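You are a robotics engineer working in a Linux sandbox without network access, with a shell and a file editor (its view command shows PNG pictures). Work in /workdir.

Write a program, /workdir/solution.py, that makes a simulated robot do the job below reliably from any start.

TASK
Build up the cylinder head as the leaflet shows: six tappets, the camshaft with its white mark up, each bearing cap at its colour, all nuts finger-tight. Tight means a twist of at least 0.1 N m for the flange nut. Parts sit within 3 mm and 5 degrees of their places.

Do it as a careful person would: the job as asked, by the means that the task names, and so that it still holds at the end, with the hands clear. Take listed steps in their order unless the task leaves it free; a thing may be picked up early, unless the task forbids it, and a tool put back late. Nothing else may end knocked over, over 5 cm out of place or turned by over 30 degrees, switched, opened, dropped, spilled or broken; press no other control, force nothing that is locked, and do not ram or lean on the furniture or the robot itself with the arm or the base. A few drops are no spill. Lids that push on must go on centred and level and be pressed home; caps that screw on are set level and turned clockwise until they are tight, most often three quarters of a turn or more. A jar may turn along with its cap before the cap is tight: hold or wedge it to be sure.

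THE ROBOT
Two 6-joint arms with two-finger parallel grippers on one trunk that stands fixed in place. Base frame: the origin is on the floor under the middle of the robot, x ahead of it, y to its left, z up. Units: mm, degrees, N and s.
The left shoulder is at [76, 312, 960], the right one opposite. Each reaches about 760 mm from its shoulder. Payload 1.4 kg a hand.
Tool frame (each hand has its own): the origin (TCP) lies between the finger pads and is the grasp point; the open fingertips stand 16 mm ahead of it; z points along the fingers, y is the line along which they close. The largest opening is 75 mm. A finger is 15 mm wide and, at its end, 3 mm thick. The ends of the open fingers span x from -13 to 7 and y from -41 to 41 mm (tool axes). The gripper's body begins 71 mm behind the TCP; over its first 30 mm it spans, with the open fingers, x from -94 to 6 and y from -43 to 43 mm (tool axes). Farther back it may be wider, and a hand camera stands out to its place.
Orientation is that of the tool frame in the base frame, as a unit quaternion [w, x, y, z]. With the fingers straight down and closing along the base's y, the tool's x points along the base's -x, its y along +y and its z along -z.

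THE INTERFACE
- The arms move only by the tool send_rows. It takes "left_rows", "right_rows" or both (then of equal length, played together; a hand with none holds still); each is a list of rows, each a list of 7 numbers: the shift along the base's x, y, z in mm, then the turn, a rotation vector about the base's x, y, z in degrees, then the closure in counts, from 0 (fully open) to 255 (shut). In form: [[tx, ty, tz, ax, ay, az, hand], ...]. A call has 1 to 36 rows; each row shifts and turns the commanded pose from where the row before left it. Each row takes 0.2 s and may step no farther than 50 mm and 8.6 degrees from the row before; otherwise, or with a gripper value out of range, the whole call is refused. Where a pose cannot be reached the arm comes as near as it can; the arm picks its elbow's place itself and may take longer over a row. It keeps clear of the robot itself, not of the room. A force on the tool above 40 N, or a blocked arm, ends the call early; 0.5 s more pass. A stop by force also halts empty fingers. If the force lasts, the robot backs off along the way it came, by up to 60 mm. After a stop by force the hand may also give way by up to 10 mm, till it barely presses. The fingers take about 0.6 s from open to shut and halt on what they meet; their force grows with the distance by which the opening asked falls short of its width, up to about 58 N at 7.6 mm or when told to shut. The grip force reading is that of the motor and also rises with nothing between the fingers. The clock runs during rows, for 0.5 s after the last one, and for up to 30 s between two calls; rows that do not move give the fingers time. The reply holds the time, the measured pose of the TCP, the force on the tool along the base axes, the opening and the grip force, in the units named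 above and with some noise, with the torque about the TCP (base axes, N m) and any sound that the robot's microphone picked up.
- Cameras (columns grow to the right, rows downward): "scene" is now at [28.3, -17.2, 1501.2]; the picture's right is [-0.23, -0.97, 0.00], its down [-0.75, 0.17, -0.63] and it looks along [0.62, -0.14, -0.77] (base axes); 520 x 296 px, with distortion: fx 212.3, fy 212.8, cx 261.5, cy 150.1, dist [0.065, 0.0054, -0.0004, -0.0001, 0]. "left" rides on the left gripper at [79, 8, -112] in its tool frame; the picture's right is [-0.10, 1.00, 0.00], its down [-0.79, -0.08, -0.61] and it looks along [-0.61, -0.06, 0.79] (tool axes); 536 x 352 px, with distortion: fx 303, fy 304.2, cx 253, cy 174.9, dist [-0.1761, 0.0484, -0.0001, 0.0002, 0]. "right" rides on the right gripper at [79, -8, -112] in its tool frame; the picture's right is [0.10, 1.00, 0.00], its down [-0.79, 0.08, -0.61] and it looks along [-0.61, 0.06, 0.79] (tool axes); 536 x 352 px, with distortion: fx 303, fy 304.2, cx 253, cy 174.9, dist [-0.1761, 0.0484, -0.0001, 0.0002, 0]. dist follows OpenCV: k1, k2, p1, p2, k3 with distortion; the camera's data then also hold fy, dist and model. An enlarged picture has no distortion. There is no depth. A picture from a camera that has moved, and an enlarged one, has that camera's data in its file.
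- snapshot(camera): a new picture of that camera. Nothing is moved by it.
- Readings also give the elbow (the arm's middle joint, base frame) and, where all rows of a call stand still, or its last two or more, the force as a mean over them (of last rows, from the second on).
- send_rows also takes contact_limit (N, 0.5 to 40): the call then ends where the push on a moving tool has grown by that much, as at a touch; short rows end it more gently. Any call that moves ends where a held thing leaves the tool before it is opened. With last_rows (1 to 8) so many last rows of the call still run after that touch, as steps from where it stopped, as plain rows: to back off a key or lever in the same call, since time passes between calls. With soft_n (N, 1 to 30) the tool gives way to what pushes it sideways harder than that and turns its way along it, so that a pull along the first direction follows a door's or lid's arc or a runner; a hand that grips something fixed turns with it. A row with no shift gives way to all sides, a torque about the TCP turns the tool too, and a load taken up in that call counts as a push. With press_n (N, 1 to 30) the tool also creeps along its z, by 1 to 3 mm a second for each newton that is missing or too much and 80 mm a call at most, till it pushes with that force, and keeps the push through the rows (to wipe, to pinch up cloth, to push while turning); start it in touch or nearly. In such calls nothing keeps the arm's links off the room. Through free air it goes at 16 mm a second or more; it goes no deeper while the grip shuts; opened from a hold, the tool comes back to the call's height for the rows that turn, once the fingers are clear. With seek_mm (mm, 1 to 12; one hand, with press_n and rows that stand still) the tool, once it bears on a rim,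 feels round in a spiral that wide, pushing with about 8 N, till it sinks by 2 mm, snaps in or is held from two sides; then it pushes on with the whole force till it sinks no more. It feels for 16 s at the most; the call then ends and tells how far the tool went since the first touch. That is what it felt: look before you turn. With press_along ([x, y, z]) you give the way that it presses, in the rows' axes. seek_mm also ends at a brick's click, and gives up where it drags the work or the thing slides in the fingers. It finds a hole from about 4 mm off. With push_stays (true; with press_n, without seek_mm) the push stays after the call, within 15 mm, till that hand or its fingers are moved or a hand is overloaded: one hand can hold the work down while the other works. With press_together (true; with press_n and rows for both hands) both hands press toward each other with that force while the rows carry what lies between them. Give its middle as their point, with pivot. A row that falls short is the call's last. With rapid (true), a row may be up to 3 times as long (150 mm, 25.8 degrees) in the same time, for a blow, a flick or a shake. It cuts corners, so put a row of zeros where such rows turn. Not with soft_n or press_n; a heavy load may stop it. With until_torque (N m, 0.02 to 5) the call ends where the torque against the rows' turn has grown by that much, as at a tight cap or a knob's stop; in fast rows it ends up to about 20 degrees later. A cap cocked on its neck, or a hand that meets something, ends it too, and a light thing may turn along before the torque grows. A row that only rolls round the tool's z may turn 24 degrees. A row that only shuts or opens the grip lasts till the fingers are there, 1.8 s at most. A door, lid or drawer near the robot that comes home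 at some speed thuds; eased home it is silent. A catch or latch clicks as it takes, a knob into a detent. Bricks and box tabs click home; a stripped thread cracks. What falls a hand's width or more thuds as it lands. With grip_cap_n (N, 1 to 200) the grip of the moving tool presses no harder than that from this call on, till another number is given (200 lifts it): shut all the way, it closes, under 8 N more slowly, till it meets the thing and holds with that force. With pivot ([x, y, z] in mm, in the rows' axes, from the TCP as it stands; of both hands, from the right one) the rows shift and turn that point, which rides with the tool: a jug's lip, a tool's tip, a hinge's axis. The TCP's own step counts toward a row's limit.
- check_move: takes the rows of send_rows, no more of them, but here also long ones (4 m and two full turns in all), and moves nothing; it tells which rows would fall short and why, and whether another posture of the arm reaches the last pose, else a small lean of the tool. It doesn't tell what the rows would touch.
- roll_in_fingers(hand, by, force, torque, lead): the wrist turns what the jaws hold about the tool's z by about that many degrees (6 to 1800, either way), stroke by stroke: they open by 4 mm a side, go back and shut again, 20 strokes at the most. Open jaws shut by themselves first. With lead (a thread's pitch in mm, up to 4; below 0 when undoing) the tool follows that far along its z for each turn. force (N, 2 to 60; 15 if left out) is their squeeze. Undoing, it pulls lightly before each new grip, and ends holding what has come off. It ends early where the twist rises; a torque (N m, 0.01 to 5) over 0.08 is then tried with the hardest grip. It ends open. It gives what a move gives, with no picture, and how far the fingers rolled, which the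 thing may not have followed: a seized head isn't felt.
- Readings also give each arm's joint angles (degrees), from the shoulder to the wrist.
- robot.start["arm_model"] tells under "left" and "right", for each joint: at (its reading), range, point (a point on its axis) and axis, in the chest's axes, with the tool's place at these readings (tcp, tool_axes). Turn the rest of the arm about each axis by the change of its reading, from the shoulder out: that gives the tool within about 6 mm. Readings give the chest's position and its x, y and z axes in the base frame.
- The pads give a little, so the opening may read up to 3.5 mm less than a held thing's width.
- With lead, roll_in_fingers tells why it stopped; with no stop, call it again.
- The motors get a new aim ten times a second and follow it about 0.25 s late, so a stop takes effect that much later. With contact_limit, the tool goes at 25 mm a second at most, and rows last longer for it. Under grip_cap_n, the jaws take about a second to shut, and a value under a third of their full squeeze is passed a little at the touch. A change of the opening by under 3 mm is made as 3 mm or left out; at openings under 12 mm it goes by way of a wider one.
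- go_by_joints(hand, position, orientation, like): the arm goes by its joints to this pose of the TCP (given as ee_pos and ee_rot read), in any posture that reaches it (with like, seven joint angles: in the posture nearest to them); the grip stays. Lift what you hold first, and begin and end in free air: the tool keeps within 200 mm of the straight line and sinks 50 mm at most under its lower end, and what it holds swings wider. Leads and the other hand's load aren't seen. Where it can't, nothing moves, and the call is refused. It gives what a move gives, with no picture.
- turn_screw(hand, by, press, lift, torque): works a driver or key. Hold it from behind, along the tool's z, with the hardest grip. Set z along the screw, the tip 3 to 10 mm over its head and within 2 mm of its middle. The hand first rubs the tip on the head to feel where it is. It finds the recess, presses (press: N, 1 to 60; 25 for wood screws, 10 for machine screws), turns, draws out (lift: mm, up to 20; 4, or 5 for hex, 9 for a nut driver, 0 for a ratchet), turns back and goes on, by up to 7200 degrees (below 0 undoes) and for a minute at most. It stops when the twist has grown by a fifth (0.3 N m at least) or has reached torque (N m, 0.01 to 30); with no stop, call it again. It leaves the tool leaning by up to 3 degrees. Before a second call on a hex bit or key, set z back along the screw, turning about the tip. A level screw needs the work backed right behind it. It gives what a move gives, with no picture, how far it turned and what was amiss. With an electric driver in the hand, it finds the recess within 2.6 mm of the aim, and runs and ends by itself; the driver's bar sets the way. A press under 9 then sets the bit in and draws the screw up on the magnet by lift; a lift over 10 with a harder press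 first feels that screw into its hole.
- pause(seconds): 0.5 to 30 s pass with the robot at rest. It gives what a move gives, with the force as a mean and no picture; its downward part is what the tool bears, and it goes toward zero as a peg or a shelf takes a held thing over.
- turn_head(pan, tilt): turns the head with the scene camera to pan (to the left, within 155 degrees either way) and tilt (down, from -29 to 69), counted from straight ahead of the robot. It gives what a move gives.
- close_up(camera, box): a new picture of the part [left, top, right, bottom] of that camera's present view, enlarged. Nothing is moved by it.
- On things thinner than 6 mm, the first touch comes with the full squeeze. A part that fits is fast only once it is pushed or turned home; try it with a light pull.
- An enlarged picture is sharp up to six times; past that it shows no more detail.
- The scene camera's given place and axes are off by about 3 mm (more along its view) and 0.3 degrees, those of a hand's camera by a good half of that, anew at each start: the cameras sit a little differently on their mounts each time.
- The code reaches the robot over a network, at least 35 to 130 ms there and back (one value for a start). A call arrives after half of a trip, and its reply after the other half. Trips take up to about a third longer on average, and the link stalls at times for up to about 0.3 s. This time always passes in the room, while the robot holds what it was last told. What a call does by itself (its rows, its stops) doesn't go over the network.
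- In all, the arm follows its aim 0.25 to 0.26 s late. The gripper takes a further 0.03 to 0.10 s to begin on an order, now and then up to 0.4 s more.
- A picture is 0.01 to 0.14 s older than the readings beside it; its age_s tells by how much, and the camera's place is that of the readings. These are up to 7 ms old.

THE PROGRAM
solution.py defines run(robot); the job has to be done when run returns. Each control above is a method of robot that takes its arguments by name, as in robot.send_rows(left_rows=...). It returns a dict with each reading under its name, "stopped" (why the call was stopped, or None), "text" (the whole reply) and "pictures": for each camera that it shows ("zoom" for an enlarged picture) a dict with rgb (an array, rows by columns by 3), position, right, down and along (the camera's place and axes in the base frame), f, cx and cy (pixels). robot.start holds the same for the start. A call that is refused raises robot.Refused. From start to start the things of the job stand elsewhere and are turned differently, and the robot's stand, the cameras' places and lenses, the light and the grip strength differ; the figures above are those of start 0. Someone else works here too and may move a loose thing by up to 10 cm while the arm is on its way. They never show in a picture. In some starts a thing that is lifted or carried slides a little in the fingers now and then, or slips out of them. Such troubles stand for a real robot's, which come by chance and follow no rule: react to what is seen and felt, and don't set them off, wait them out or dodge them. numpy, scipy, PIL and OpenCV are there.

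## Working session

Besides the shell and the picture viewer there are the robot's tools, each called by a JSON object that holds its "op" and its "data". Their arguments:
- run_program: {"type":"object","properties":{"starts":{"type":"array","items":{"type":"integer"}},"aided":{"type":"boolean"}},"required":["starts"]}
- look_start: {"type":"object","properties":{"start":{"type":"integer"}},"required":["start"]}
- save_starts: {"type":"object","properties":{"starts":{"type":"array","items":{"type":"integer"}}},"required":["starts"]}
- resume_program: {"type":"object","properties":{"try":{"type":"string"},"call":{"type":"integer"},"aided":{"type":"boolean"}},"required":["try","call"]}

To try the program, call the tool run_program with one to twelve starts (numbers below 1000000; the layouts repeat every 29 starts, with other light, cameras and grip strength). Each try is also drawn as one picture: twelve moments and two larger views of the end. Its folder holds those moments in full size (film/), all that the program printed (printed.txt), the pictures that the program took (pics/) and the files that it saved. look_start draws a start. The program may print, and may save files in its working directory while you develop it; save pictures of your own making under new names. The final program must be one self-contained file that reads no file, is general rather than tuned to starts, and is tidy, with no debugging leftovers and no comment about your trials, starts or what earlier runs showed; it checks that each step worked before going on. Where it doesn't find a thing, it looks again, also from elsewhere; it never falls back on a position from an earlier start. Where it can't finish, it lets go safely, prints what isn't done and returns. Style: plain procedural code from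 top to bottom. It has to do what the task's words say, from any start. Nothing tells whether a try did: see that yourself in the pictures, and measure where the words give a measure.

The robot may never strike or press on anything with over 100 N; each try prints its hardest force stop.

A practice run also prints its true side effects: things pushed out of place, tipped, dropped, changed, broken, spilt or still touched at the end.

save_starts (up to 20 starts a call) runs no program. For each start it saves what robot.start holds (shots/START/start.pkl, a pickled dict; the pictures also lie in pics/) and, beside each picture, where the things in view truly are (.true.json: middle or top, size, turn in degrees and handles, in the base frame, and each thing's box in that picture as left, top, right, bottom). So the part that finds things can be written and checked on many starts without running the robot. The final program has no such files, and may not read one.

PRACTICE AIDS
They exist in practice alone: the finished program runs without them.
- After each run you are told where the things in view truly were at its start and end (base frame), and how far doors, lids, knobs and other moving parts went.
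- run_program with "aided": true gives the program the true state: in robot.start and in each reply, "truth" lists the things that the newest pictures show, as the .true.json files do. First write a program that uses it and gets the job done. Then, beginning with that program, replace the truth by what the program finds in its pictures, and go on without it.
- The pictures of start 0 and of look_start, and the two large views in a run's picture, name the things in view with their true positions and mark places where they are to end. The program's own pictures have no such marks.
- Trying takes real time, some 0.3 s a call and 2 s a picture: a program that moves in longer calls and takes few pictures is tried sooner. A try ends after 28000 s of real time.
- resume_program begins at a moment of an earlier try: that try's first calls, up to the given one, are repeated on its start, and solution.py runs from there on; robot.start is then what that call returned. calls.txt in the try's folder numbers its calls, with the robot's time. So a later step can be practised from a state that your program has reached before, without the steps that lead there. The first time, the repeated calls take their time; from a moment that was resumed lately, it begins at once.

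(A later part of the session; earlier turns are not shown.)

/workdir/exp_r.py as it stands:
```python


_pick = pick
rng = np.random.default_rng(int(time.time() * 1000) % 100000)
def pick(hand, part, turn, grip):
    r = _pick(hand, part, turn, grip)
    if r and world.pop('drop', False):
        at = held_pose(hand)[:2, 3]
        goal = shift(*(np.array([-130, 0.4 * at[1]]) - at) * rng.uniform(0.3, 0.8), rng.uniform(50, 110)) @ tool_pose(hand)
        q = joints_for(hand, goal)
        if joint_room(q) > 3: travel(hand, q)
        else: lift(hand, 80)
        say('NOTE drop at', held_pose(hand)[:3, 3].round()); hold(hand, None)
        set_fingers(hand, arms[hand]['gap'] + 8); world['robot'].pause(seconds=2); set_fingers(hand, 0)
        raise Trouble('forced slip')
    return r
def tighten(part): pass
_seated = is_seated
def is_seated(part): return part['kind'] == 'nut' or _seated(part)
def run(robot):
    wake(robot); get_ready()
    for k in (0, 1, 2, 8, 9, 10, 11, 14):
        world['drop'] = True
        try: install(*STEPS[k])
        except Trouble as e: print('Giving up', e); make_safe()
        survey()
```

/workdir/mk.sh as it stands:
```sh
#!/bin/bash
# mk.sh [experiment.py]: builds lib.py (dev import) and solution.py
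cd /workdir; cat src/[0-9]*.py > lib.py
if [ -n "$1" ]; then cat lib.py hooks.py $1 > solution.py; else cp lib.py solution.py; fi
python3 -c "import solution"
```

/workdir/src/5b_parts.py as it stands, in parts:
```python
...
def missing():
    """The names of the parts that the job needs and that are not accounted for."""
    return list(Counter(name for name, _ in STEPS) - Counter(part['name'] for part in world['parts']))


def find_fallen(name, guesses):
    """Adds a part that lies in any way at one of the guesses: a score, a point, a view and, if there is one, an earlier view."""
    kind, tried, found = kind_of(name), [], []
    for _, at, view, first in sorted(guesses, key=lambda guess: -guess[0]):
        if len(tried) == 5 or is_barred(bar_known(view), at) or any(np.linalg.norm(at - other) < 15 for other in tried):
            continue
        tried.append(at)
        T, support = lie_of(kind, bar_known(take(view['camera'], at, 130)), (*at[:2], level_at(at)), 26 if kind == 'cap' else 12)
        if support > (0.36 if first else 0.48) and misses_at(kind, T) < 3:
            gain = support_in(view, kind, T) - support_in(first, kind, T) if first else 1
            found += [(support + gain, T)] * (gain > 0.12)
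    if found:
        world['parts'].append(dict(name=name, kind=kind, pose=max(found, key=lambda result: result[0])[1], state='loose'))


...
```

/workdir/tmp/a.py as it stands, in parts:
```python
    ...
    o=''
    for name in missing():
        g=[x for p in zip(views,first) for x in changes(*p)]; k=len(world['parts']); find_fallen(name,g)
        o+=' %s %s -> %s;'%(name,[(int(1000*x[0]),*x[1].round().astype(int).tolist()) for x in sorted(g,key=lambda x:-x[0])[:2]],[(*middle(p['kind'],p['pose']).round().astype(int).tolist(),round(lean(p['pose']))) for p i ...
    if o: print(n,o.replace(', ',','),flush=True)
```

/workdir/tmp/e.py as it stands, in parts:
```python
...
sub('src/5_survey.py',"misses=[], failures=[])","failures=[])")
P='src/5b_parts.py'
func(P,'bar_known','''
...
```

```bash
cd /workdir && cat ed.py | head -30; python3 - <<'E'
import re
p='src/5b_parts.py'; s=open(p).read()
s=s.replace("""            found += [(support + gain, T)] * (gain > 0.12)
""","""            if gain > 0.12:
                found.append((support + gain, T))
""")
open(p,'w').write(s)
s=open('tmp/a.py').read()
s=s.replace("    for name in missing():\n","    for name in missing():\n        if name=='camshaft': o+=' NO CAMSHAFT'; continue\n")
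open('tmp/a.py','w').write(s)
E
./mk.sh exp_r.py; nproc; (N=40 ./py tmp/a.py 032_start66 > tmp/o66.txt &  N=40 ./py tmp/a.py 032_start78 > tmp/o78.txt & N=40 ./py tmp/a.py 032_start71 > tmp/o71.txt & N=40 ./py tmp/a.py 032_start76 > tmp/o76.txt; wait); tail -n 30 tmp/o66.txt tmp/o78.txt tmp/o71.txt tmp/o76.txt
```

```text
import re
def sub(f,a,b):
    f='/workdir/'+f; s=open(f).read(); assert s.count(a)==1,(f,a,s.count(a)); open(f,'w').write(s.replace(a,b))
def func(f,name,new):
    f='/workdir/'+f; s=open(f).read(); i=s.index('def %s('%name); m=re.compile(r'\n\n\n(?=\S)|\n*\Z').search(s,i)
    open(f,'w').write(s[:i]+new.strip('\n')+s[m.start():] if new else s[:i]+s[m.end():])
2
==> tmp/o66.txt <==
60  tappet [(29,-60,146,-72),(24,-60,146,-72)] -> [(-64,157,-77,97)]; NO CAMSHAFT
101  tappet [(29,-60,146,-72),(24,-60,146,-72)] -> [(-64,157,-77,97)]; NO CAMSHAFT
130  tappet [(29,-60,146,-72),(24,-60,146,-72)] -> [(-64,154,-70,1)]; NO CAMSHAFT
189  tappet [(28,-60,146,-72),(24,-60,146,-72)] -> [(-67,156,-71,97)]; NO CAMSHAFT
288  tappet [(29,-60,146,-72),(25,-60,146,-72)] -> [(-64,157,-77,97)]; NO CAMSHAFT
318  tappet [(28,-60,146,-72),(24,-60,146,-72)] -> [(-64,157,-76,97)]; NO CAMSHAFT
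359  tappet [(29,-60,146,-72),(24,-60,146,-72)] -> [(-64,157,-77,97)]; NO CAMSHAFT
391  NO CAMSHAFT yellow cap [(29,-60,146,-72),(24,-60,146,-72)] -> [];
411  NO CAMSHAFT yellow cap [(29,-60,146,-72),(24,-60,146,-72)] -> [];
504  NO CAMSHAFT yellow cap [(29,-60,146,-72),(24,-60,146,-72)] -> [];
600  NO CAMSHAFT yellow cap [(38,-118,-284,-78),(37,-118,-284,-78)] -> [];
609  NO CAMSHAFT yellow cap [(38,-118,-284,-78),(37,-118,-284,-78)] -> [];
641  NO CAMSHAFT yellow cap [(105,-152,-166,-78),(104,-152,-168,-78)] -> [(-160,-152,-79,93)]; blue cap [(40,-118,-284,-78),(35,-118,-284,-78)] -> [];
693  NO CAMSHAFT yellow cap [(39,-118,-284,-78),(37,-118,-284,-78)] -> []; blue cap [(39,-118,-284,-78),(37,-118,-284,-78)] -> [];
722  NO CAMSHAFT yellow cap [(46,-36,-206,-78),(39,-34,-208,-78)] -> []; blue cap [(46,-36,-206,-78),(39,-34,-208,-78)] -> [];
748  NO CAMSHAFT yellow cap [(40,-36,-208,-78),(38,-118,-284,-78)] -> []; blue cap [(40,-36,-208,-78),(38,-118,-284,-78)] -> [];
818  NO CAMSHAFT yellow cap [(35,-20,-194,-78),(33,-20,-194,-78)] -> []; blue cap [(35,-20,-194,-78),(33,-20,-194,-78)] -> [];
888  NO CAMSHAFT yellow cap [(36,-164,-270,-78),(35,-164,-270,-78)] -> []; blue cap [(36,-164,-270,-78),(35,-164,-270,-78)] -> [];
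897  NO CAMSHAFT yellow cap [(36,-164,-270,-78),(36,-164,-270,-78)] -> []; blue cap [(36,-164,-270,-78),(36,-164,-270,-78)] -> [];
927  NO CAMSHAFT yellow cap [(29,-60,146,-72),(24,-60,146,-72)] -> []; blue cap [(29,-60,146,-72),(24,-60,146,-72)] -> [];
970  NO CAMSHAFT yellow cap [(28,-60,146,-72),(24,-60,146,-72)] -> []; blue cap [(28,-60,146,-72),(24,-60,146,-72)] -> [];
1004  NO CAMSHAFT yellow cap [(36,-164,-270,-78),(35,-164,-270,-78)] -> []; blue cap [(36,-164,-270,-78),(35,-164,-270,-78)] -> [];
1044  NO CAMSHAFT yellow cap [(29,-60,146,-72),(24,-60,146,-72)] -> []; blue cap [(29,-60,146,-72),(24,-60,146,-72)] -> [];
1079  NO CAMSHAFT yellow cap [(36,-164,-270,-78),(35,-164,-270,-78)] -> []; blue cap [(36,-164,-270,-78),(35,-164,-270,-78)] -> [];
1121  NO CAMSHAFT yellow cap [(92,138,-112,-78),(90,51,-90,10)] -> [(101,-101,-78,88)]; blue cap [(29,-60,146,-72),(24,-60,146,-72)] -> [];

==> tmp/o78.txt <==
131  NO CAMSHAFT
158  NO CAMSHAFT
198  NO CAMSHAFT
230  NO CAMSHAFT
294  NO CAMSHAFT
325  NO CAMSHAFT
364  NO CAMSHAFT
393  NO CAMSHAFT blue cap [(125,-106,-148,-78),(123,-108,-150,-78)] -> [(-104,-158,-80,91)];
403  NO CAMSHAFT blue cap [(117,-110,-151,-78),(114,-110,-151,-78)] -> [(-104,-158,-80,91)];
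413  NO CAMSHAFT blue cap [(110,-110,-151,-78),(106,-110,-151,-78)] -> [(-88,-145,-80,174)];
423  NO CAMSHAFT blue cap [(115,-110,-151,-78),(114,-110,-151,-78)] -> [(-104,-158,-80,90)];
433  NO CAMSHAFT blue cap [(126,-106,-148,-78),(122,-108,-150,-78)] -> [(-104,-158,-80,91)];
443  NO CAMSHAFT blue cap [(124,-106,-148,-78),(123,-106,-148,-78)] -> [(-104,-158,-80,91)];
453  NO CAMSHAFT blue cap [(114,-110,-151,-78),(113,-110,-151,-78)] -> [(-104,-158,-80,91)];
463  NO CAMSHAFT blue cap [(124,-106,-148,-78),(121,-106,-148,-78)] -> [(-104,-158,-80,91)];
473  NO CAMSHAFT blue cap [(122,-108,-150,-78),(122,-106,-148,-78)] -> [(-104,-158,-80,91)];
483  NO CAMSHAFT blue cap [(125,-106,-148,-78),(122,-106,-148,-78)] -> [(-104,-158,-80,91)];
493  NO CAMSHAFT blue cap [(126,-106,-148,-78),(123,-108,-150,-78)] -> [(-104,-158,-80,91)];
503  NO CAMSHAFT blue cap [(125,-106,-148,-78),(120,-106,-148,-78)] -> [(-104,-158,-80,91)];
513  NO CAMSHAFT blue cap [(126,-106,-148,-78),(123,-108,-150,-78)] -> [(-104,-158,-80,91)];
523  NO CAMSHAFT blue cap [(113,-110,-151,-78),(112,-110,-151,-78)] -> [(-104,-158,-80,91)];
533  NO CAMSHAFT blue cap [(126,-106,-148,-78),(123,-108,-150,-78)] -> [(-104,-158,-80,91)];
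543  NO CAMSHAFT blue cap [(115,-110,-151,-78),(112,-110,-151,-78)] -> [(-104,-158,-80,91)];
552  NO CAMSHAFT blue cap [(124,-108,-150,-78),(123,-106,-148,-78)] -> [(-104,-158,-80,91)];
586  NO CAMSHAFT blue cap [(124,-106,-148,-78),(123,-108,-150,-78)] -> [(-104,-158,-80,92)];
628  NO CAMSHAFT blue cap [(123,-106,-148,-78),(120,-106,-148,-78)] -> [(-104,-158,-80,91)];
658  NO CAMSHAFT blue cap [(117,-110,-151,-78),(114,-110,-151,-78)] -> [(-104,-158,-80,91)];
718  NO CAMSHAFT blue cap [(115,-110,-151,-78),(113,-110,-151,-78)] -> [];
750  NO CAMSHAFT blue cap [(124,-106,-148,-78),(122,-108,-150,-78)] -> [(-104,-158,-80,91)];
793  NO CAMSHAFT blue cap [(124,-106,-148,-78),(122,-108,-150,-78)] -> [(-104,-158,-80,91)];

==> tmp/o71.txt <==
61  NO CAMSHAFT
99  NO CAMSHAFT
134  NO CAMSHAFT
173  NO CAMSHAFT
204  NO CAMSHAFT
235  NO CAMSHAFT
265  NO CAMSHAFT
302  NO CAMSHAFT
411  NO CAMSHAFT
446  NO CAMSHAFT
535  NO CAMSHAFT
569  NO CAMSHAFT yellow cap [(46,-92,72,-78),(23,-159,-46,-78)] -> [(-58,79,-80,90)];
604  NO CAMSHAFT yellow cap [(46,-92,72,-78),(28,-84,-284,-78)] -> [(-58,79,-80,90)];
639  NO CAMSHAFT yellow cap [(47,-92,72,-78),(28,-84,-284,-78)] -> [(-59,79,-79,90)];
674  NO CAMSHAFT yellow cap [(47,-92,72,-78),(21,-92,71,-78)] -> [(-59,71,-79,87)];
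683  NO CAMSHAFT yellow cap [(47,-93,74,-78),(21,-92,71,-78)] -> [(-58,79,-80,90)];
712  NO CAMSHAFT yellow cap [(76,-69,-128,-72),(73,-69,-128,-72)] -> [(-84,-155,-80,87)]; blue cap [(48,-92,72,-78),(20,-92,71,-78)] -> [(-61,71,-79,176)];
741  NO CAMSHAFT yellow cap [(63,-88,-284,-78),(62,-90,-284,-78)] -> [(-58,73,-80,90)]; blue cap [(63,-88,-284,-78),(62,-90,-284,-78)] -> [];
774  NO CAMSHAFT yellow cap [(47,-92,72,-78),(24,-159,-46,-78)] -> [(-59,72,-79,87)]; blue cap [(24,-159,-46,-78),(23,-84,-284,-78)] -> [];
786  NO CAMSHAFT yellow cap [(47,-92,72,-78),(25,-84,-284,-78)] -> [(-58,73,-80,92)]; blue cap [(25,-84,-284,-78),(22,-84,-284,-78)] -> [];
891  NO CAMSHAFT yellow cap [(47,-92,72,-78),(29,-84,-284,-78)] -> [(-58,73,-80,90)]; blue cap [(29,-84,-284,-78),(21,-84,-284,-78)] -> [];
934  NO CAMSHAFT yellow cap [(47,-92,74,-78),(28,-86,-288,-78)] -> [(-58,72,-80,89)]; blue cap [(28,-86,-288,-78),(26,-86,-289,-78)] -> [];
944  NO CAMSHAFT yellow cap [(28,-86,-289,-78),(24,-159,-46,-78)] -> []; blue cap [(28,-86,-289,-78),(24,-159,-46,-78)] -> [];
963  NO CAMSHAFT yellow cap [(96,-46,-337,-78),(96,-36,-337,-78)] -> [(-47,-345,-80,91)]; blue cap [(47,-92,72,-78),(24,-159,-46,-78)] -> [(-61,72,-79,176)];
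997  NO CAMSHAFT yellow cap [(98,-44,-337,-78),(94,-36,-337,-78)] -> [(-46,-345,-79,91)]; blue cap [(46,-92,72,-78),(24,-159,-46,-78)] -> [(-58,79,-80,90)];
1043  NO CAMSHAFT yellow cap [(98,-45,-337,-78),(94,-36,-337,-78)] -> [(-46,-345,-79,90)]; blue cap [(25,-159,-46,-78),(23,-159,-46,-78)] -> [];
1072  NO CAMSHAFT yellow cap [(96,-45,-337,-78),(96,-36,-337,-78)] -> [(-46,-345,-79,90)]; blue cap [(48,-92,72,-78),(23,-159,-46,-78)] -> [(-59,71,-80,87)];
1116  NO CAMSHAFT yellow cap [(97,-44,-337,-78),(93,-36,-337,-78)] -> [(-46,-345,-79,91)]; blue cap [(48,-92,72,-78),(22,-92,71,-78)] -> [(-58,79,-79,90)];
1149  NO CAMSHAFT yellow cap [(97,-44,-337,-78),(93,-36,-337,-78)] -> [(-46,-345,-79,90)]; blue cap [(47,-92,72,-78),(20,-92,71,-78)] -> [(-58,79,-80,90)];
1197  NO CAMSHAFT yellow cap [(97,-44,-337,-78),(95,136,-112,-78)] -> [(-46,-345,-79,90)]; blue cap [(95,136,-112,-78),(91,136,-112,-78)] -> [(106,-103,-80,89)];

==> tmp/o76.txt <==
58  NO CAMSHAFT
98  NO CAMSHAFT
127  NO CAMSHAFT
167  NO CAMSHAFT
197  NO CAMSHAFT
242  NO CAMSHAFT
274  NO CAMSHAFT yellow cap [(64,-66,-265,-78),(62,-66,-265,-78)] -> [(-90,-259,-79,178)];
350  NO CAMSHAFT yellow cap [(69,-3,332,-78),(69,-3,332,-78)] -> [(-18,340,-79,92)];
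426  NO CAMSHAFT
457  NO CAMSHAFT
501  NO CAMSHAFT
530  NO CAMSHAFT
569  NO CAMSHAFT
601  NO CAMSHAFT
639  NO CAMSHAFT
671  NO CAMSHAFT
712  NO CAMSHAFT
```

```bash
cd /workdir && ./mk.sh exp_0.py && cat dig.py | head -40
```

```text
import sys,glob,re
for run in sorted(glob.glob('runs/%s*'%sys.argv[1])):
    print('#',run); line=''; ins=[]
    def flush():
        global line,ins
        if ins: line+=' | nut z '+' '.join(ins) if len(ins)>1 else ' | '+ins[0]
        if line: print(re.sub(r'\s+',' ',line).replace('[ ','[').replace('np.float64',''))
        line='';ins=[]
    nut=False
    for l in open(run+'/say.txt'):
        w=l.split(); 
        if len(w)<2 or not l.startswith('['): continue
        k=w[1]
        if k in('route','stroke_for'): flush(); nut=k=='stroke_for'; line=w[0]+' '+' '.join(w[3:]).replace(' via None','')
        elif k=='attitude_for': line+=' >az%s s%s '%(w[3],w[5])
        elif k=='land': line+='L'
        elif k=='work_in': line+='w'
        elif k=='put_down': line+=' D'
        elif k=='vantage': line+=' V'
        elif k=='nut_height': ins.append(w[2])
        elif k=='newly_at' and w[2]=='None': line+=' | None'
        elif k=='newly_at':
            v=[float(x) for x in re.findall(r'-?\d+\.?\d*(?:e-?\d+)?',l.split('newly_at')[1])]
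            line+=' | z%.1f'%v[2]+(' %s'%[round(x,1) for x in v] if 'camshaft' in line else '')
        elif k in('TROUBLE','NOTE'): line+=' !!'+w[0]+' '.join(w[2:])[:110]
    flush()
```

{"op": "run_program", "data": {"starts": [58,63,95,100,107,108,109,115]}}

```text
start 58: the program ran to its end; ended at 181 s after 201 calls; force stops 0; side effects: none; picture: runs/033_start58/film.png
truly, at the start (base frame, mm): bucket tappet middle [530.0, 177.0, 752.0], turned 26.0 degrees; bucket tappet middle [591.0, 195.0, 752.0], turned -96.0 degrees; bucket tappet middle [507.0, 381.0, 752.0], turned -110.0 degrees; bucket tappet middle [704.0, 173.0, 752.0], turned 15.0 degrees; bucket tappet middle [646.0, 196.0, 752.0], turned 131.0 degrees; bucket tappet middle [603.0, 290.0, 752.0], turned -96.0 degrees; camshaft middle [429.0, -342.0, 775.0], turned -94.0 degrees; red-marked bearing cap middle [542.0, -425.0, 749.0], turned 129.0 degrees; blue-marked bearing cap middle [561.0, -317.0, 749.0], turned 53.0 degrees; flange nut middle [492.0, 103.0, 745.0], turned -146.0 degrees; flange nut middle [402.0, 340.0, 745.0], turned 18.0 degrees; flange nut middle [461.0, 249.0, 745.0], turned 62.0 degrees; flange nut middle [398.0, 93.0, 745.0], turned 1.0 degrees; flange nut middle [435.0, 205.0, 745.0], turned 135.0 degrees; flange nut middle [486.0, 298.0, 745.0], turned 30.0 degrees; camshaft cradle middle [428.0, -356.0, 757.0], turned -94.0 degrees
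truly, at the end (base frame, mm): bucket tappet middle [530.0, 177.0, 752.0], turned 26.0 degrees; bucket tappet middle [591.0, 195.0, 752.0], turned -96.0 degrees; bucket tappet middle [507.0, 381.0, 752.0], turned -110.0 degrees; bucket tappet middle [704.0, 173.0, 752.0], turned 15.0 degrees; bucket tappet middle [646.0, 196.0, 752.0], turned 131.0 degrees; bucket tappet middle [626.0, 51.0, 835.0], turned -126.0 degrees; camshaft middle [429.0, -342.0, 775.0], turned -94.0 degrees; red-marked bearing cap middle [542.0, -425.0, 749.0], turned 129.0 degrees; yellow-marked bearing cap middle [755.0, -303.0, 749.0], turned -129.0 degrees; blue-marked bearing cap middle [561.0, -317.0, 749.0], turned 53.0 degrees; flange nut middle [492.0, 103.0, 745.0], turned -146.0 degrees; flange nut middle [402.0, 340.0, 745.0], turned 18.0 degrees; flange nut middle [398.0, 93.0, 745.0], turned 1.0 degrees; flange nut middle [435.0, 205.0, 745.0], turned 135.0 degrees; camshaft cradle middle [428.0, -356.0, 757.0], turned -94.0 degrees
At the tappet: no hand can bring the tappet to its place
At the tappet: no hand can bring the tappet to its place
At the tappet: no hand can bring the tappet to its place
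At the tappet: no hand can bring the tappet to its place
At the tappet: no hand can bring the tappet to its place
At the tappet: no hand can bring the tappet to its place
At the tappet: no hand can bring the tappet to its place
At the tappet: no hand can bring the tappet to its place
At the tappet: no hand can bring the tappet to its place
At the tappet: no hand can bring the tappet to its place
At the tappet: no hand can bring the tappet to its place
At the tappet: no hand can bring the tappet to its place
At the tappet: no hand can bring the tappet to its place
At the tappet: no hand can bring the tappet to its place
At the tappet: no hand can bring the tappet to its place
Giving up: the tappet could not be fitted
Not done: the tappet at (0, 100) on the head
Not done: the tappet at (0, 60) on the head
Not done: the tappet at (0, 20) on the head
Not done: the tappet at (0, -20) on the head
Not done: the tappet at (0, -60) on the head
Not done: the tappet at (0, -100) on the head
Not done: the camshaft at (0, 0) on the head
Not done: the red cap at (0, 80) on the head
Not done: the yellow cap at (0, 0) on the head
Not done: the blue cap at (0, -80) on the head
Not done: the nut at (24, 0) on the head
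Not done: the nut at (-24, 0) on the head
Not done: the nut at (24, 80) on the head
Not done: the nut at (-24, 80) on the head
Not done: the nut at (24, -80) on the head
Not done: the nut at (-24, -80) on the head

start 63: the program ran to its end; ended at 497 s after 296 calls; force stops 0; side effects: tappet is still touched; picture: runs/033_start63/film.png
truly, at the start (base frame, mm): bucket tappet middle [531.0, 200.0, 752.0], turned 66.0 degrees; bucket tappet middle [450.0, 322.0, 752.0], turned -66.0 degrees; bucket tappet middle [504.0, 354.0, 752.0], turned 127.0 degrees; bucket tappet middle [648.0, 241.0, 752.0], turned 37.0 degrees; bucket tappet middle [519.0, 286.0, 752.0], turned 81.0 degrees; bucket tappet middle [679.0, 405.0, 752.0], turned 134.0 degrees; camshaft middle [411.0, -155.0, 775.0], turned -83.0 degrees; red-marked bearing cap middle [550.0, -265.0, 749.0], turned -11.0 degrees; yellow-marked bearing cap middle [709.0, -330.0, 749.0], turned -119.0 degrees; blue-marked bearing cap middle [630.0, -241.0, 749.0], turned -38.0 degrees; flange nut middle [426.0, 223.0, 745.0], turned 95.0 degrees; flange nut middle [352.0, 210.0, 745.0], turned -154.0 degrees; flange nut middle [392.0, 290.0, 745.0], turned -14.0 degrees; flange nut middle [442.0, 127.0, 745.0], turned -24.0 degrees; camshaft cradle middle [413.0, -169.0, 757.0], turned -83.0 degrees
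truly, at the end (base frame, mm): bucket tappet middle [575.0, -60.0, 828.0], turned 67.0 degrees; bucket tappet middle [575.0, 100.0, 828.0], turned 116.0 degrees; bucket tappet middle [575.0, -20.0, 828.0], turned 156.0 degrees; bucket tappet middle [575.0, 20.0, 828.0], turned -23.0 degrees; bucket tappet middle [575.0, 60.0, 828.0], turned 8.0 degrees; bucket tappet middle [576.0, -100.0, 852.0], turned 172.0 degrees; camshaft middle [411.0, -155.0, 775.0], turned -83.0 degrees; red-marked bearing cap middle [550.0, -265.0, 749.0], turned -11.0 degrees; yellow-marked bearing cap middle [709.0, -330.0, 749.0], turned -119.0 degrees; blue-marked bearing cap middle [630.0, -241.0, 749.0], turned -38.0 degrees; flange nut middle [426.0, 223.0, 745.0], turned 95.0 degrees; flange nut middle [352.0, 210.0, 745.0], turned -154.0 degrees; flange nut middle [392.0, 290.0, 745.0], turned -14.0 degrees; flange nut middle [442.0, 127.0, 745.0], turned -24.0 degrees; camshaft cradle middle [413.0, -169.0, 757.0], turned -83.0 degrees; leaflet middle [822.0, 116.0, 873.0], turned -81.0 degrees
At the tappet: the right arm cannot reach that far
While clearing away: the right arm cannot reach that far
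While clearing away: the right arm cannot reach that far
While clearing away: the right arm cannot reach that far
Giving up: the tappet could not be fitted
While clearing away: the right arm cannot reach that far
While clearing away: the right arm cannot reach that far
While clearing away: the right arm cannot reach that far
Not done: the tappet at (0, -100) on the head
Not done: the camshaft at (0, 0) on the head
Not done: the red cap at (0, 80) on the head
Not done: the yellow cap at (0, 0) on the head
Not done: the blue cap at (0, -80) on the head
Not done: the nut at (24, 0) on the head
Not done: the nut at (-24, 0) on the head
Not done: the nut at (24, 80) on the head
Not done: the nut at (-24, 80) on the head
Not done: the nut at (24, -80) on the head
Not done: the nut at (-24, -80) on the head

start 95: the program ran to its end; ended at 2981 s after 1333 calls; force stops 0; side effects: none; picture: runs/033_start95/film.png
truly, at the start (base frame, mm): bucket tappet middle [451.0, 184.0, 752.0], turned 103.0 degrees; bucket tappet middle [517.0, 289.0, 752.0], turned 39.0 degrees; bucket tappet middle [456.0, 293.0, 752.0], turned -44.0 degrees; bucket tappet middle [558.0, 169.0, 752.0], turned 116.0 degrees; bucket tappet middle [581.0, 319.0, 752.0], turned -53.0 degrees; camshaft middle [258.0, -293.0, 775.0], turned -90.0 degrees; red-marked bearing cap middle [352.0, -386.0, 749.0], turned 31.0 degrees; yellow-marked bearing cap middle [539.0, -508.0, 749.0], turned -5.0 degrees; blue-marked bearing cap middle [461.0, -276.0, 749.0], turned 83.0 degrees; flange nut middle [322.0, -26.0, 745.0], turned -120.0 degrees; flange nut middle [235.0, 70.0, 745.0], turned -31.0 degrees; flange nut middle [230.0, 210.0, 745.0], turned 108.0 degrees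; flange nut middle [339.0, 65.0, 745.0], turned 106.0 degrees; flange nut middle [398.0, 270.0, 745.0], turned 70.0 degrees; flange nut middle [316.0, 268.0, 745.0], turned -36.0 degrees; camshaft cradle middle [258.0, -307.0, 757.0], turned -90.0 degrees
truly, at the end (base frame, mm): bucket tappet middle [475.0, -70.0, 828.0], turned 153.0 degrees; bucket tappet middle [475.0, -110.0, 828.0], turned 38.0 degrees; bucket tappet middle [475.0, 10.0, 828.0], turned 159.0 degrees; bucket tappet middle [475.0, -150.0, 828.0], turned 32.0 degrees; bucket tappet middle [475.0, 50.0, 828.0], turned 15.0 degrees; bucket tappet middle [475.0, -30.0, 828.0], turned -167.0 degrees; camshaft middle [475.0, -36.0, 855.0], turned -90.0 degrees; red-marked bearing cap middle [475.0, 30.0, 864.0], turned 91.0 degrees; yellow-marked bearing cap middle [475.0, -50.0, 864.0], turned 89.0 degrees; blue-marked bearing cap middle [475.0, -130.0, 864.0], turned 89.0 degrees; flange nut middle [499.0, -50.0, 879.0], turned -180.0 degrees; flange nut middle [499.0, -130.0, 879.0], turned -92.0 degrees; flange nut middle [451.0, -130.0, 879.0], turned 36.0 degrees; flange nut middle [451.0, -50.0, 879.0], turned 42.0 degrees; flange nut middle [499.0, 30.0, 879.0], turned -19.0 degrees; flange nut middle [451.0, 30.0, 879.0], turned -144.0 degrees
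At the tappet: the tappet is not where it was
The head is built up and all nuts are tight.

start 100: the program ran to its end; ended at 3080 s after 1538 calls; force stops 0; side effects: none; picture: runs/033_start100/film.png
truly, at the start (base frame, mm): bucket tappet middle [447.0, 144.0, 752.0], turned 144.0 degrees; bucket tappet middle [471.0, 242.0, 752.0], turned 84.0 degrees; bucket tappet middle [397.0, 339.0, 752.0], turned -128.0 degrees; bucket tappet middle [601.0, 17.0, 752.0], turned -43.0 degrees; bucket tappet middle [609.0, 199.0, 752.0], turned -130.0 degrees; bucket tappet middle [402.0, 223.0, 752.0], turned -19.0 degrees; camshaft middle [282.0, -229.0, 775.0], turned -90.0 degrees; red-marked bearing cap middle [416.0, -483.0, 749.0], turned 97.0 degrees; yellow-marked bearing cap middle [593.0, -432.0, 749.0], turned -113.0 degrees; blue-marked bearing cap middle [429.0, -274.0, 749.0], turned -116.0 degrees; flange nut middle [355.0, -25.0, 745.0], turned -45.0 degrees; flange nut middle [286.0, 211.0, 745.0], turned -112.0 degrees; flange nut middle [402.0, 270.0, 745.0], turned 23.0 degrees; flange nut middle [340.0, -73.0, 745.0], turned -142.0 degrees; flange nut middle [251.0, -12.0, 745.0], turned -12.0 degrees; flange nut middle [348.0, 221.0, 745.0], turned -168.0 degrees
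truly, at the end (base frame, mm): bucket tappet middle [475.0, -110.0, 828.0], turned 94.0 degrees; bucket tappet middle [475.0, -30.0, 828.0], turned -44.0 degrees; bucket tappet middle [475.0, 10.0, 828.0], turned 142.0 degrees; bucket tappet middle [475.0, -150.0, 828.0], turned -32.0 degrees; bucket tappet middle [475.0, 50.0, 828.0], turned -169.0 degrees; bucket tappet middle [475.0, -70.0, 828.0], turned 17.0 degrees; camshaft middle [475.0, -37.0, 855.0], turned -90.0 degrees; red-marked bearing cap middle [475.0, 30.0, 864.0], turned 91.0 degrees; yellow-marked bearing cap middle [475.0, -51.0, 864.0], turned -90.0 degrees; blue-marked bearing cap middle [475.0, -130.0, 864.0], turned -90.0 degrees; flange nut middle [499.0, 30.0, 879.0], turned 3.0 degrees; flange nut middle [499.0, -130.0, 879.0], turned -160.0 degrees; flange nut middle [501.0, 70.0, 838.0], turned -95.0 degrees; flange nut middle [499.0, -50.0, 879.0], turned 161.0 degrees; flange nut middle [451.0, -50.0, 879.0], turned -71.0 degrees; flange nut middle [451.0, 30.0, 879.0], turned 115.0 degrees
At the nut: the nut is not where it was
At the nut: the fingers have missed the nut
At the nut: the nut is not where it was
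At the nut: no hand can bring the nut to its place
At the nut: no hand can bring the nut to its place
At the nut: no hand can bring the nut to its place
At the nut: no hand can bring the nut to its place
At the nut: no hand can bring the nut to its place
At the nut: the nut is not where it was
At the nut: the nut is not where it was
At the nut: no hand can bring the nut to its place
At the nut: the nut is not where it was
At the nut: no hand can bring the nut to its place
At the nut: no hand can bring the nut to its place
At the nut: no hand can bring the nut to its place
At the nut: no hand can bring the nut to its place
Giving up: the nut could not be fitted
Not done: the nut at (-24, -80) on the head

start 107: the program ran to its end; ended at 2873 s after 1253 calls; force stops 0; side effects: none; picture: runs/033_start107/film.png
truly, at the start (base frame, mm): bucket tappet middle [312.0, 22.0, 752.0], turned -106.0 degrees; bucket tappet middle [515.0, 145.0, 752.0], turned -108.0 degrees; bucket tappet middle [371.0, 288.0, 752.0], turned -179.0 degrees; bucket tappet middle [535.0, -66.0, 752.0], turned 167.0 degrees; bucket tappet middle [556.0, 244.0, 752.0], turned 64.0 degrees; bucket tappet middle [506.0, 256.0, 752.0], turned 69.0 degrees; camshaft middle [234.0, -358.0, 775.0], turned -105.0 degrees; red-marked bearing cap middle [473.0, -354.0, 749.0], turned -125.0 degrees; yellow-marked bearing cap middle [482.0, -434.0, 749.0], turned -63.0 degrees; blue-marked bearing cap middle [345.0, -336.0, 749.0], turned 0.0 degrees; flange nut middle [303.0, 142.0, 745.0], turned -117.0 degrees; flange nut middle [281.0, 82.0, 745.0], turned -165.0 degrees; flange nut middle [258.0, 303.0, 745.0], turned -179.0 degrees; flange nut middle [223.0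, 10.0, 745.0], turned 29.0 degrees; flange nut middle [232.0, 118.0, 745.0], turned 97.0 degrees; flange nut middle [386.0, 220.0, 745.0], turned 60.0 degrees
truly, at the end (base frame, mm): bucket tappet middle [425.0, 0.0, 828.0], turned -129.0 degrees; bucket tappet middle [425.0, -160.0, 828.0], turned -147.0 degrees; bucket tappet middle [425.0, -120.0, 828.0], turned -159.0 degrees; bucket tappet middle [425.0, -80.0, 828.0], turned -23.0 degrees; bucket tappet middle [425.0, -200.0, 828.0], turned 171.0 degrees; bucket tappet middle [425.0, -40.0, 828.0], turned -13.0 degrees; camshaft middle [425.0, -87.0, 855.0], turned -90.0 degrees; red-marked bearing cap middle [425.0, -21.0, 864.0], turned -90.0 degrees; yellow-marked bearing cap middle [425.0, -100.0, 864.0], turned -90.0 degrees; blue-marked bearing cap middle [425.0, -181.0, 864.0], turned 90.0 degrees; flange nut middle [401.0, -100.0, 879.0], turned -163.0 degrees; flange nut middle [449.0, -100.0, 879.0], turned 150.0 degrees; flange nut middle [401.0, -20.0, 879.0], turned -147.0 degrees; flange nut middle [401.0, -180.0, 879.0], turned 161.0 degrees; flange nut middle [449.0, -180.0, 879.0], turned 34.0 degrees; flange nut middle [449.0, -20.0, 879.0], turned 109.0 degrees
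At the tappet: the tappet is not where it was
At the tappet: no hand can bring the tappet to its place
The head is built up and all nuts are tight.

start 108: the program ran to its end; ended at 459 s after 290 calls; force stops 0; side effects: none; picture: runs/033_start108/film.png
truly, at the start (base frame, mm): bucket tappet middle [389.0, 284.0, 752.0], turned -20.0 degrees; bucket tappet middle [458.0, 321.0, 752.0], turned 52.0 degrees; bucket tappet middle [521.0, 374.0, 752.0], turned -72.0 degrees; bucket tappet middle [603.0, 323.0, 752.0], turned -55.0 degrees; bucket tappet middle [661.0, 427.0, 752.0], turned -178.0 degrees; camshaft middle [349.0, -201.0, 775.0], turned -87.0 degrees; red-marked bearing cap middle [731.0, -112.0, 749.0], turned 65.0 degrees; yellow-marked bearing cap middle [482.0, -188.0, 749.0], turned 12.0 degrees; blue-marked bearing cap middle [555.0, -148.0, 749.0], turned 172.0 degrees; flange nut middle [331.0, 153.0, 745.0], turned -53.0 degrees; flange nut middle [294.0, 332.0, 745.0], turned 13.0 degrees; flange nut middle [400.0, 419.0, 745.0], turned 73.0 degrees; flange nut middle [373.0, 226.0, 745.0], turned 145.0 degrees; flange nut middle [595.0, 389.0, 745.0], turned -49.0 degrees; flange nut middle [501.0, 470.0, 745.0], turned 88.0 degrees; camshaft cradle middle [350.0, -214.0, 757.0], turned -87.0 degrees
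truly, at the end (base frame, mm): bucket tappet middle [525.0, 200.0, 828.0], turned 26.0 degrees; bucket tappet middle [525.0, 160.0, 828.0], turned -109.0 degrees; bucket tappet middle [525.0, 120.0, 828.0], turned 105.0 degrees; bucket tappet middle [525.0, 80.0, 828.0], turned 26.0 degrees; bucket tappet middle [525.0, 40.0, 828.0], turned -145.0 degrees; camshaft middle [349.0, -201.0, 775.0], turned -87.0 degrees; red-marked bearing cap middle [731.0, -112.0, 749.0], turned 65.0 degrees; yellow-marked bearing cap middle [482.0, -188.0, 749.0], turned 12.0 degrees; blue-marked bearing cap middle [555.0, -148.0, 749.0], turned 172.0 degrees; flange nut middle [331.0, 153.0, 745.0], turned -53.0 degrees; flange nut middle [294.0, 332.0, 745.0], turned 13.0 degrees; flange nut middle [400.0, 419.0, 745.0], turned 73.0 degrees; flange nut middle [373.0, 226.0, 745.0], turned 145.0 degrees; flange nut middle [595.0, 389.0, 745.0], turned -49.0 degrees; flange nut middle [501.0, 470.0, 745.0], turned 88.0 degrees; camshaft cradle middle [350.0, -214.0, 757.0], turned -87.0 degrees
At the tappet: no hand can bring the tappet to its place
At the tappet: no hand can bring the tappet to its place
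At the tappet: no hand can bring the tappet to its place
Giving up: the tappet could not be fitted
Not done: the tappet at (0, -100) on the head
Not done: the camshaft at (0, 0) on the head
Not done: the red cap at (0, 80) on the head
Not done: the yellow cap at (0, 0) on the head
Not done: the blue cap at (0, -80) on the head
Not done: the nut at (24, 0) on the head
Not done: the nut at (-24, 0) on the head
Not done: the nut at (24, 80) on the head
Not done: the nut at (-24, 80) on the head
Not done: the nut at (24, -80) on the head
Not done: the nut at (-24, -80) on the head

start 109: the program ran to its end; ended at 410 s after 337 calls; force stops 0; side effects: none; picture: runs/033_start109/film.png
truly, at the start (base frame, mm): bucket tappet middle [451.0, 192.0, 752.0], turned 42.0 degrees; bucket tappet middle [436.0, 248.0, 752.0], turned -58.0 degrees; bucket tappet middle [466.0, 326.0, 752.0], turned -142.0 degrees; bucket tappet middle [545.0, 206.0, 752.0], turned 158.0 degrees; bucket tappet middle [549.0, 270.0, 752.0], turned -77.0 degrees; bucket tappet middle [593.0, 354.0, 752.0], turned -56.0 degrees; camshaft middle [360.0, -175.0, 775.0], turned -99.0 degrees; red-marked bearing cap middle [610.0, -351.0, 749.0], turned -35.0 degrees; yellow-marked bearing cap middle [503.0, -317.0, 749.0], turned -4.0 degrees; flange nut middle [324.0, 144.0, 745.0], turned -29.0 degrees; flange nut middle [320.0, 255.0, 745.0], turned 154.0 degrees; flange nut middle [339.0, 327.0, 745.0], turned -6.0 degrees; flange nut middle [298.0, 36.0, 745.0], turned -62.0 degrees; flange nut middle [496.0, 244.0, 745.0], turned 45.0 degrees; flange nut middle [338.0, 215.0, 745.0], turned -7.0 degrees; camshaft cradle middle [358.0, -189.0, 757.0], turned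 -99.0 degrees
truly, at the end (base frame, mm): bucket tappet middle [525.0, -20.0, 828.0], turned 74.0 degrees; bucket tappet middle [436.0, 248.0, 752.0], turned -58.0 degrees; bucket tappet middle [525.0, 60.0, 828.0], turned 128.0 degrees; bucket tappet middle [525.0, -59.0, 833.0], turned 168.0 degrees; bucket tappet middle [525.0, 20.0, 828.0], turned -136.0 degrees; bucket tappet middle [525.0, 100.0, 828.0], turned -126.0 degrees; camshaft middle [360.0, -175.0, 775.0], turned -99.0 degrees; red-marked bearing cap middle [610.0, -351.0, 749.0], turned -35.0 degrees; yellow-marked bearing cap middle [503.0, -317.0, 749.0], turned -4.0 degrees; blue-marked bearing cap middle [726.0, -232.0, 749.0], turned 20.0 degrees; flange nut middle [324.0, 144.0, 745.0], turned -29.0 degrees; flange nut middle [320.0, 255.0, 745.0], turned 154.0 degrees; flange nut middle [339.0, 327.0, 745.0], turned -6.0 degrees; flange nut middle [298.0, 36.0, 745.0], turned -62.0 degrees; flange nut middle [496.0, 244.0, 745.0], turned 45.0 degrees; flange nut middle [338.0, 215.0, 745.0], turned -7.0 degrees
At the tappet: no hand can bring the tappet to its place
At the tappet: no hand can bring the tappet to its place
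At the tappet: no hand can bring the tappet to its place
At the tappet: no hand can bring the tappet to its place
At the tappet: no hand can bring the tappet to its place
At the tappet: no hand can bring the tappet to its place
At the tappet: no hand can bring the tappet to its place
At the tappet: no hand can bring the tappet to its place
At the tappet: no hand can bring the tappet to its place
At the tappet: no hand can bring the tappet to its place
At the tappet: no hand can bring the tappet to its place
At the tappet: no hand can bring the tappet to its place
At the tappet: no hand can bring the tappet to its place
At the tappet: no hand can bring the tappet to its place
At the tappet: no hand can bring the tappet to its place
Giving up: the tappet could not be fitted
Not done: the tappet at (0, -60) on the head
Not done: the tappet at (0, -100) on the head
Not done: the camshaft at (0, 0) on the head
Not done: the red cap at (0, 80) on the head
Not done: the yellow cap at (0, 0) on the head
Not done: the blue cap at (0, -80) on the head
Not done: the nut at (24, 0) on the head
Not done: the nut at (-24, 0) on the head
Not done: the nut at (24, 80) on the head
Not done: the nut at (-24, 80) on the head
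Not done: the nut at (24, -80) on the head
Not done: the nut at (-24, -80) on the head

start 115: the program ran to its end; ended at 2644 s after 1169 calls; force stops 0; side effects: none; picture: runs/033_start115/film.png
truly, at the start (base frame, mm): bucket tappet middle [337.0, -48.0, 752.0], turned -74.0 degrees; bucket tappet middle [449.0, 96.0, 752.0], turned -117.0 degrees; bucket tappet middle [533.0, 155.0, 752.0], turned -86.0 degrees; bucket tappet middle [594.0, -38.0, 752.0], turned 101.0 degrees; bucket tappet middle [547.0, 45.0, 752.0], turned 110.0 degrees; bucket tappet middle [540.0, 220.0, 752.0], turned -125.0 degrees; camshaft middle [285.0, -327.0, 775.0], turned -102.0 degrees; red-marked bearing cap middle [542.0, -496.0, 749.0], turned 11.0 degrees; yellow-marked bearing cap middle [389.0, -418.0, 749.0], turned 160.0 degrees; blue-marked bearing cap middle [482.0, -414.0, 749.0], turned -89.0 degrees; flange nut middle [276.0, -33.0, 745.0], turned 148.0 degrees; flange nut middle [241.0, 57.0, 745.0], turned -174.0 degrees; flange nut middle [465.0, 188.0, 745.0], turned -32.0 degrees; flange nut middle [355.0, 13.0, 745.0], turned -176.0 degrees; flange nut middle [394.0, 52.0, 745.0], turned -25.0 degrees; flange nut middle [395.0, 152.0, 745.0], turned 58.0 degrees
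truly, at the end (base frame, mm): bucket tappet middle [475.0, -90.0, 828.0], turned 127.0 degrees; bucket tappet middle [475.0, -170.0, 828.0], turned -86.0 degrees; bucket tappet middle [475.0, -130.0, 828.0], turned 171.0 degrees; bucket tappet middle [475.0, -250.0, 828.0], turned -85.0 degrees; bucket tappet middle [475.0, -210.0, 828.0], turned 69.0 degrees; bucket tappet middle [475.0, -50.0, 828.0], turned -172.0 degrees; camshaft middle [475.0, -137.0, 855.0], turned -90.0 degrees; red-marked bearing cap middle [475.0, -70.0, 864.0], turned 90.0 degrees; yellow-marked bearing cap middle [475.0, -150.0, 864.0], turned -90.0 degrees; blue-marked bearing cap middle [475.0, -230.0, 864.0], turned -90.0 degrees; flange nut middle [499.0, -70.0, 879.0], turned 57.0 degrees; flange nut middle [451.0, -150.0, 879.0], turned 100.0 degrees; flange nut middle [451.0, -230.0, 879.0], turned -119.0 degrees; flange nut middle [499.0, -150.0, 879.0], turned 133.0 degrees; flange nut middle [451.0, -70.0, 879.0], turned -12.0 degrees; flange nut middle [499.0, -230.0, 879.0], turned 13.0 degrees
The head is built up and all nuts are tight.
```

```bash
cd /workdir; N=30 ./py dig.py 033_start58 | cut -c1-200 | head -6; N=30 ./py dig.py 033_start109 | cut -c1-200| head -8;  N=30 ./py dig.py 033_start63 | cut -c1-300| head -8; cat lg.py
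```

```text
# runs/033_start58
[35] tappet [-22. 340.] -> [0. 100.] left az -20 tilt 50 >az-50 s1 Lw | z-6.6
[67] 
[67] RESCUE !![67]At the tappet: no hand can bring the tappet to its place | z-6.2
[76] 
[76] RESCUE !![76]At the tappet: no hand can bring the tappet to its place | z-6.5
# runs/033_start109
[37] tappet [68. 354.] -> [0. 100.] left az -20 tilt 45 >az-90 s7 Lw | z-10.8
[67] tappet [-59. 326.] -> [0. 60.] left az 0 tilt 10 >az-90 s7 Lw | z-12.0
[103] tappet [24. 270.] -> [0. 20.] left az -30 tilt 38 >az-90 s7 L | z-10.4
[133] tappet [-74. 192.] -> [0. -20.] right az 40 tilt 45 >az70 s7 Lw | z-11.3
[170] tappet [20. 206.] -> [0. -60.] left az -60 tilt 38 >az-50 s4 Lw | z-6.5
[203] cpu 4
[203] RESCUE !![203]At the tappet: no hand can bring the tappet to its place | z-6.7
# runs/033_start63
[38] tappet [-124. 322.] -> [0. 100.] left az -90 tilt -20 >az90 s7 Lw | z-11.5
[70] tappet [-56. 286.] -> [0. 60.] left az 30 tilt 38 >az-40 s4 Lw | z-12.2
[103] tappet [73. 241.] -> [0. 20.] left az -10 tilt 45 >az-70 s7 Lw | z-9.7
[138] tappet [-70. 354.] -> [0. -20.] left az 40 tilt 30 via [-124. 56.] D
[155] tappet [-123. 54.] -> [0. -20.] right az 0 tilt 45 >az70 s7 Lw | z-11.5
[195] tappet [-44. 200.] -> [0. -60.] left az -50 tilt 45 >az-50 s4 Lw | z-11.5
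[229] tappet [104. 404.] -> [0. -100.] left az 10 tilt 45 via [-214. 56.] D
import sys,glob,re
run=glob.glob('runs/%s*'%sys.argv[1])[0]; a,b=int(sys.argv[2]),int(sys.argv[3]); calls=len(sys.argv)>4
for l in open(run+'/log.txt'):
    m=re.match(r'\[?(\d+)',l)
    if m and a<=int(m.group(1))<=b and 'close_up' not in l and (calls or l[0]=='['):
        print(re.sub(r'\s+',' ',l).replace('[ ','[').replace('send_rows ','').replace("'",'').replace(', ',' ').replace('look_at_',''))
```

```bash
cd /workdir && N=40 ./py lg.py 033_start58 48 67 | grep -v nudge | cut -c1-170; echo; N=40 ./py lg.py 033_start109 186 203 | grep -v nudge| cut -c1-170; echo;  N=60 ./py lg.py 033_start63 250 296 | grep -v nudge| cut -c1-170
```

```text
[48] load 0.63 [17.84 -0.08 23.05] 
[49] sight left 18 0.52 [1.4 -3.1 3. -0.2 0.2 -0.2] chi 20.7 q [17. 51. 61. 21. 62. -15.] 
[49] work 0.52 [1.42 94.66 39.31 -2.75 3.54 0.01] 
[51] load 0.68 [17.91 -0.02 23.18] 
[52] sight left 8 0.48 [1.1 1.4 1. 0. -0.1 0.2] chi 6.5 q [17. 51. 68. 13. 62. -16.] 
[52] work 0.48 [3. 100.58 10.3 -2.68 2.19 -0.02] 
[55] settle 0.8 [0.64 99.86 2.96 -3.22 3.58 -0. ] 
[56] load 0.69 [18.03 -0.03 22.98] 
[56] sight left 0 0.36 [0. 0. 0. -0. -0. 0.] chi 0.0 q [17. 52. 68. 13. 62. -15.] 
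[56] work 0.36 [0.48 100.02 2.99 -3.14 3.62 0. ] 
[57] land [0.23 100.1 1.59 -3.12 3.7 0. ] [-0.06 1.49 -0.24 -0.5 -0.26 0.07] 
[58] load 0.68 [18.06 -0.06 22.93] 
[58] sight left 0 0.34 [0. 0. 0. 0. -0. 0.] chi 0.0 q [17. 52. 68. 13. 62. -15.] 
[58] work 0.34 [0.17 100.13 1.6 -3.13 3.71 0. ] 
[59] work_in [0.02 100.6 -3.91 -2.77 3.29 0. ] [0.03 1.94 0.39 1.61 0.39 -0.49] 
[60] load 0.51 [18.24 0.02 22.69] 
[60] sight left 0 0.32 [0. 0. 0. -0. 0. 0.] chi 0.0 q [17. 52. 69. 12. 62. -15.] 
[60] work 0.32 [-0.11 100.87 -3.89 -2.67 3.27 0. ] 
[62] let_go 
[67] newly_at [0.09 100.43 -6.58 -2.56 3.43 0. ] 
[67] route none 
[67] route none RESCUE 
[67] TROUBLE At the tappet: no hand can bring the tappet to its place 

[186] load 0.72 [15.91 -0.05 29.17] 
[187] sight left 8 0.55 [-0.3 -0.4 -0.1 0.1 -0.1 -0.1] chi 2.8 q [34. 50. 64. 28. 77. -7.] 
[187] work 0.55 [-0.58 -60.22 1.38 -2.17 3.54 0.02] 
[191] settle 0.71 [0.64 -60.41 5.55 -2.21 3. 0.01] 
[192] load 0.72 [15.87 -0.06 29.26] 
[192] sight left 0 0.5 [0.6 0.2 0.5 -0. -0.1 0.1] chi 3.9 q [34. 50. 64. 28. 77. -7.] 
[192] work 0.5 [1.32 -60.28 5.97 -2.31 2.9 0. ] 
[193] land [0.34 -59.57 0.84 -2.03 3.31 0.02] [-0.16 1.43 -0.4 -0.13 -0.25 0.03] 
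[194] load 0.73 [15.91 -0.02 29.22] 
[194] sight left 0 0.39 [0. 0. 0. 0. -0. 0.] chi 0.0 q [34. 50. 64. 28. 77. -7.] 
[194] work 0.39 [0.34 -59.5 0.85 -1.96 3.32 0.02] 
[195] work_in [-0.87 -59.69 -8.53 -2.33 3.38 0.01] [-0.16 1.34 0.37 1.53 0.31 0.21] 
[196] load 0.54 [15.95 -0.08 29.15] 
[196] sight left 0 0.41 [0.7 -0.3 1.3 -0.1 -0.2 0. ] chi 4.4 q [34. 50. 66. 26. 76. -7.] 
[196] work 0.41 [-0.12 -60.05 -7.18 -2.62 3.18 0. ] 
[198] let_go 
[203] newly_at [-0.09 -59.87 -6.54 -3.01 0.13 -0. ] 
[203] route none cpu 4 
[203] route none RESCUE 
[203] TROUBLE At the tappet: no hand can bring the tappet to its place 

[255] lie_of tappet 255 [-211. 53. -88.] 0.63 0 
[255] look_at True 0.63 [-213.31 56.75 -77.4 ] lean 0 
[257] look_at True 0.63 [-212.92 56.58 -77.21] lean 1 
[259] settle 0.83 [-213.67 57.62 -59.86] 
[260] set_fingers 24.7 
[262] load 0.54 [-5.02 0.31 28.47] 
[262] pick [-0.84 -0.13 28.9 -0.04 -171.67 0.55] 
[262] attitude_for az -90 sink 7 
[265] load 0.61 [-5.04 0.25 28.48] 
[266] sight right 18 0.57 [0.4 -1.4 -1.5 -0.1 0.1 -0.2] chi 5.2 q [14. 63. 31. 77. 81. 105.] 
[266] work 0.57 [6.56 -98.67 38.7 0.43 -8.18 -0.02] 
[268] load 0.59 [-5.14 0.43 28.4 ] 
[269] sight right 8 0.58 [-0.2 0.2 0.2 0. 0.1 -0. ] chi 1.2 q [14. 67. 28. 79. 81. 105.] 
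[269] work 0.58 [1.4 -98.9 13.71 0.32 -4.61 -0.01] 
[273] settle 3.13 [0.09 -99.96 -3.17 -0.27 -4.43 0.02] 
[274] load 0.51 [-5.32 0.56 28.53] 
[274] sight right 0 0.41 [-0. -0.3 -0.5 -0. 0.1 -0. ] chi 0.6 q [14. 71. 24. 80. 81. 101.] 
[274] work 0.41 [0.19 -100.4 -3.81 -0.5 -4.63 0.03] 
[278] settle 6.98 [0.57 -99.89 -9.28 -0.28 -5.65 0.06] 
[279] load 0.46 [-5.33 0.6 28.36] 
[279] sight right 0 0.44 [0.3 -0.4 -0.1 -0. -0. -0.1] chi 0.6 q [14. 73. 21. 81. 81. 96.] 
[279] work 0.44 [0.87 -100.3 -9.19 -0.06 -5.67 0.05] 
[283] settle 2.26 [1.34 -99.57 10.09 0.1 -5.63 0.02] 
[284] load 0.57 [-5.44 0.38 28.03] 
[284] sight right 0 0.49 [0.4 -0.1 -0.1 -0. -0. -0.1] chi 0.9 q [14. 73. 17. 84. 81. 99.] 
[284] work 0.49 [1.57 -99.87 10.25 -0.29 -5.07 0.04] 
[284] TROUBLE At the tappet: the right arm cannot reach that far 
[284] TROUBLE While clearing away: the right arm cannot reach that far 
[284] TROUBLE While clearing away: the right arm cannot reach that far 
[284] TROUBLE While clearing away: the right arm cannot reach that far 
[291] recognise {camshaft: [[-162 -168]] cap: [[-26 -265] [55 -241]] tappet: [[199 -270]] nut: [[340 -256] [4 282] [125 -209] [-155 371] [-149 222] [-183 289] [-223 210] 
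[292] lie_of cap 292 [-108. -421. -88.] 0.42 99 
[293] lie_of cap 293 [130. -492. -88.] 0.51 119 
[294] lie_of cap 294 [224. -133. -88.] 0.58 92 
[295] lie_of cap 295 [20. -424. -88.] 0.3 103 
[296] lie_of cap 296 [108. -224. -88.] 0.44 96 
[296] find_fallen yellow cap 37 [(0.123 [-108.0 -421.0 -78.0]) (0.115 [130.0 -492.0 -78.0]) (0.115 [224.0 -133.0 -78.0]) (0.11 [20.0 -424.0 -78.0])] [array([191. -112. -8
[296] TROUBLE Giving up: the tappet could not be fitted 
[296] TROUBLE While clearing away: the right arm cannot reach that far 
[296] TROUBLE While clearing away: the right arm cannot reach that far 
[296] TROUBLE While clearing away: the right arm cannot reach that far 
[296] TROUBLE Not done: the tappet at (0 -100) on the head 
[296] TROUBLE Not done: the camshaft at (0 0) on the head 
[296] TROUBLE Not done: the red cap at (0 80) on the head 
[296] TROUBLE Not done: the yellow cap at (0 0) on the head 
[296] TROUBLE Not done: the blue cap at (0 -80) on the head 
```

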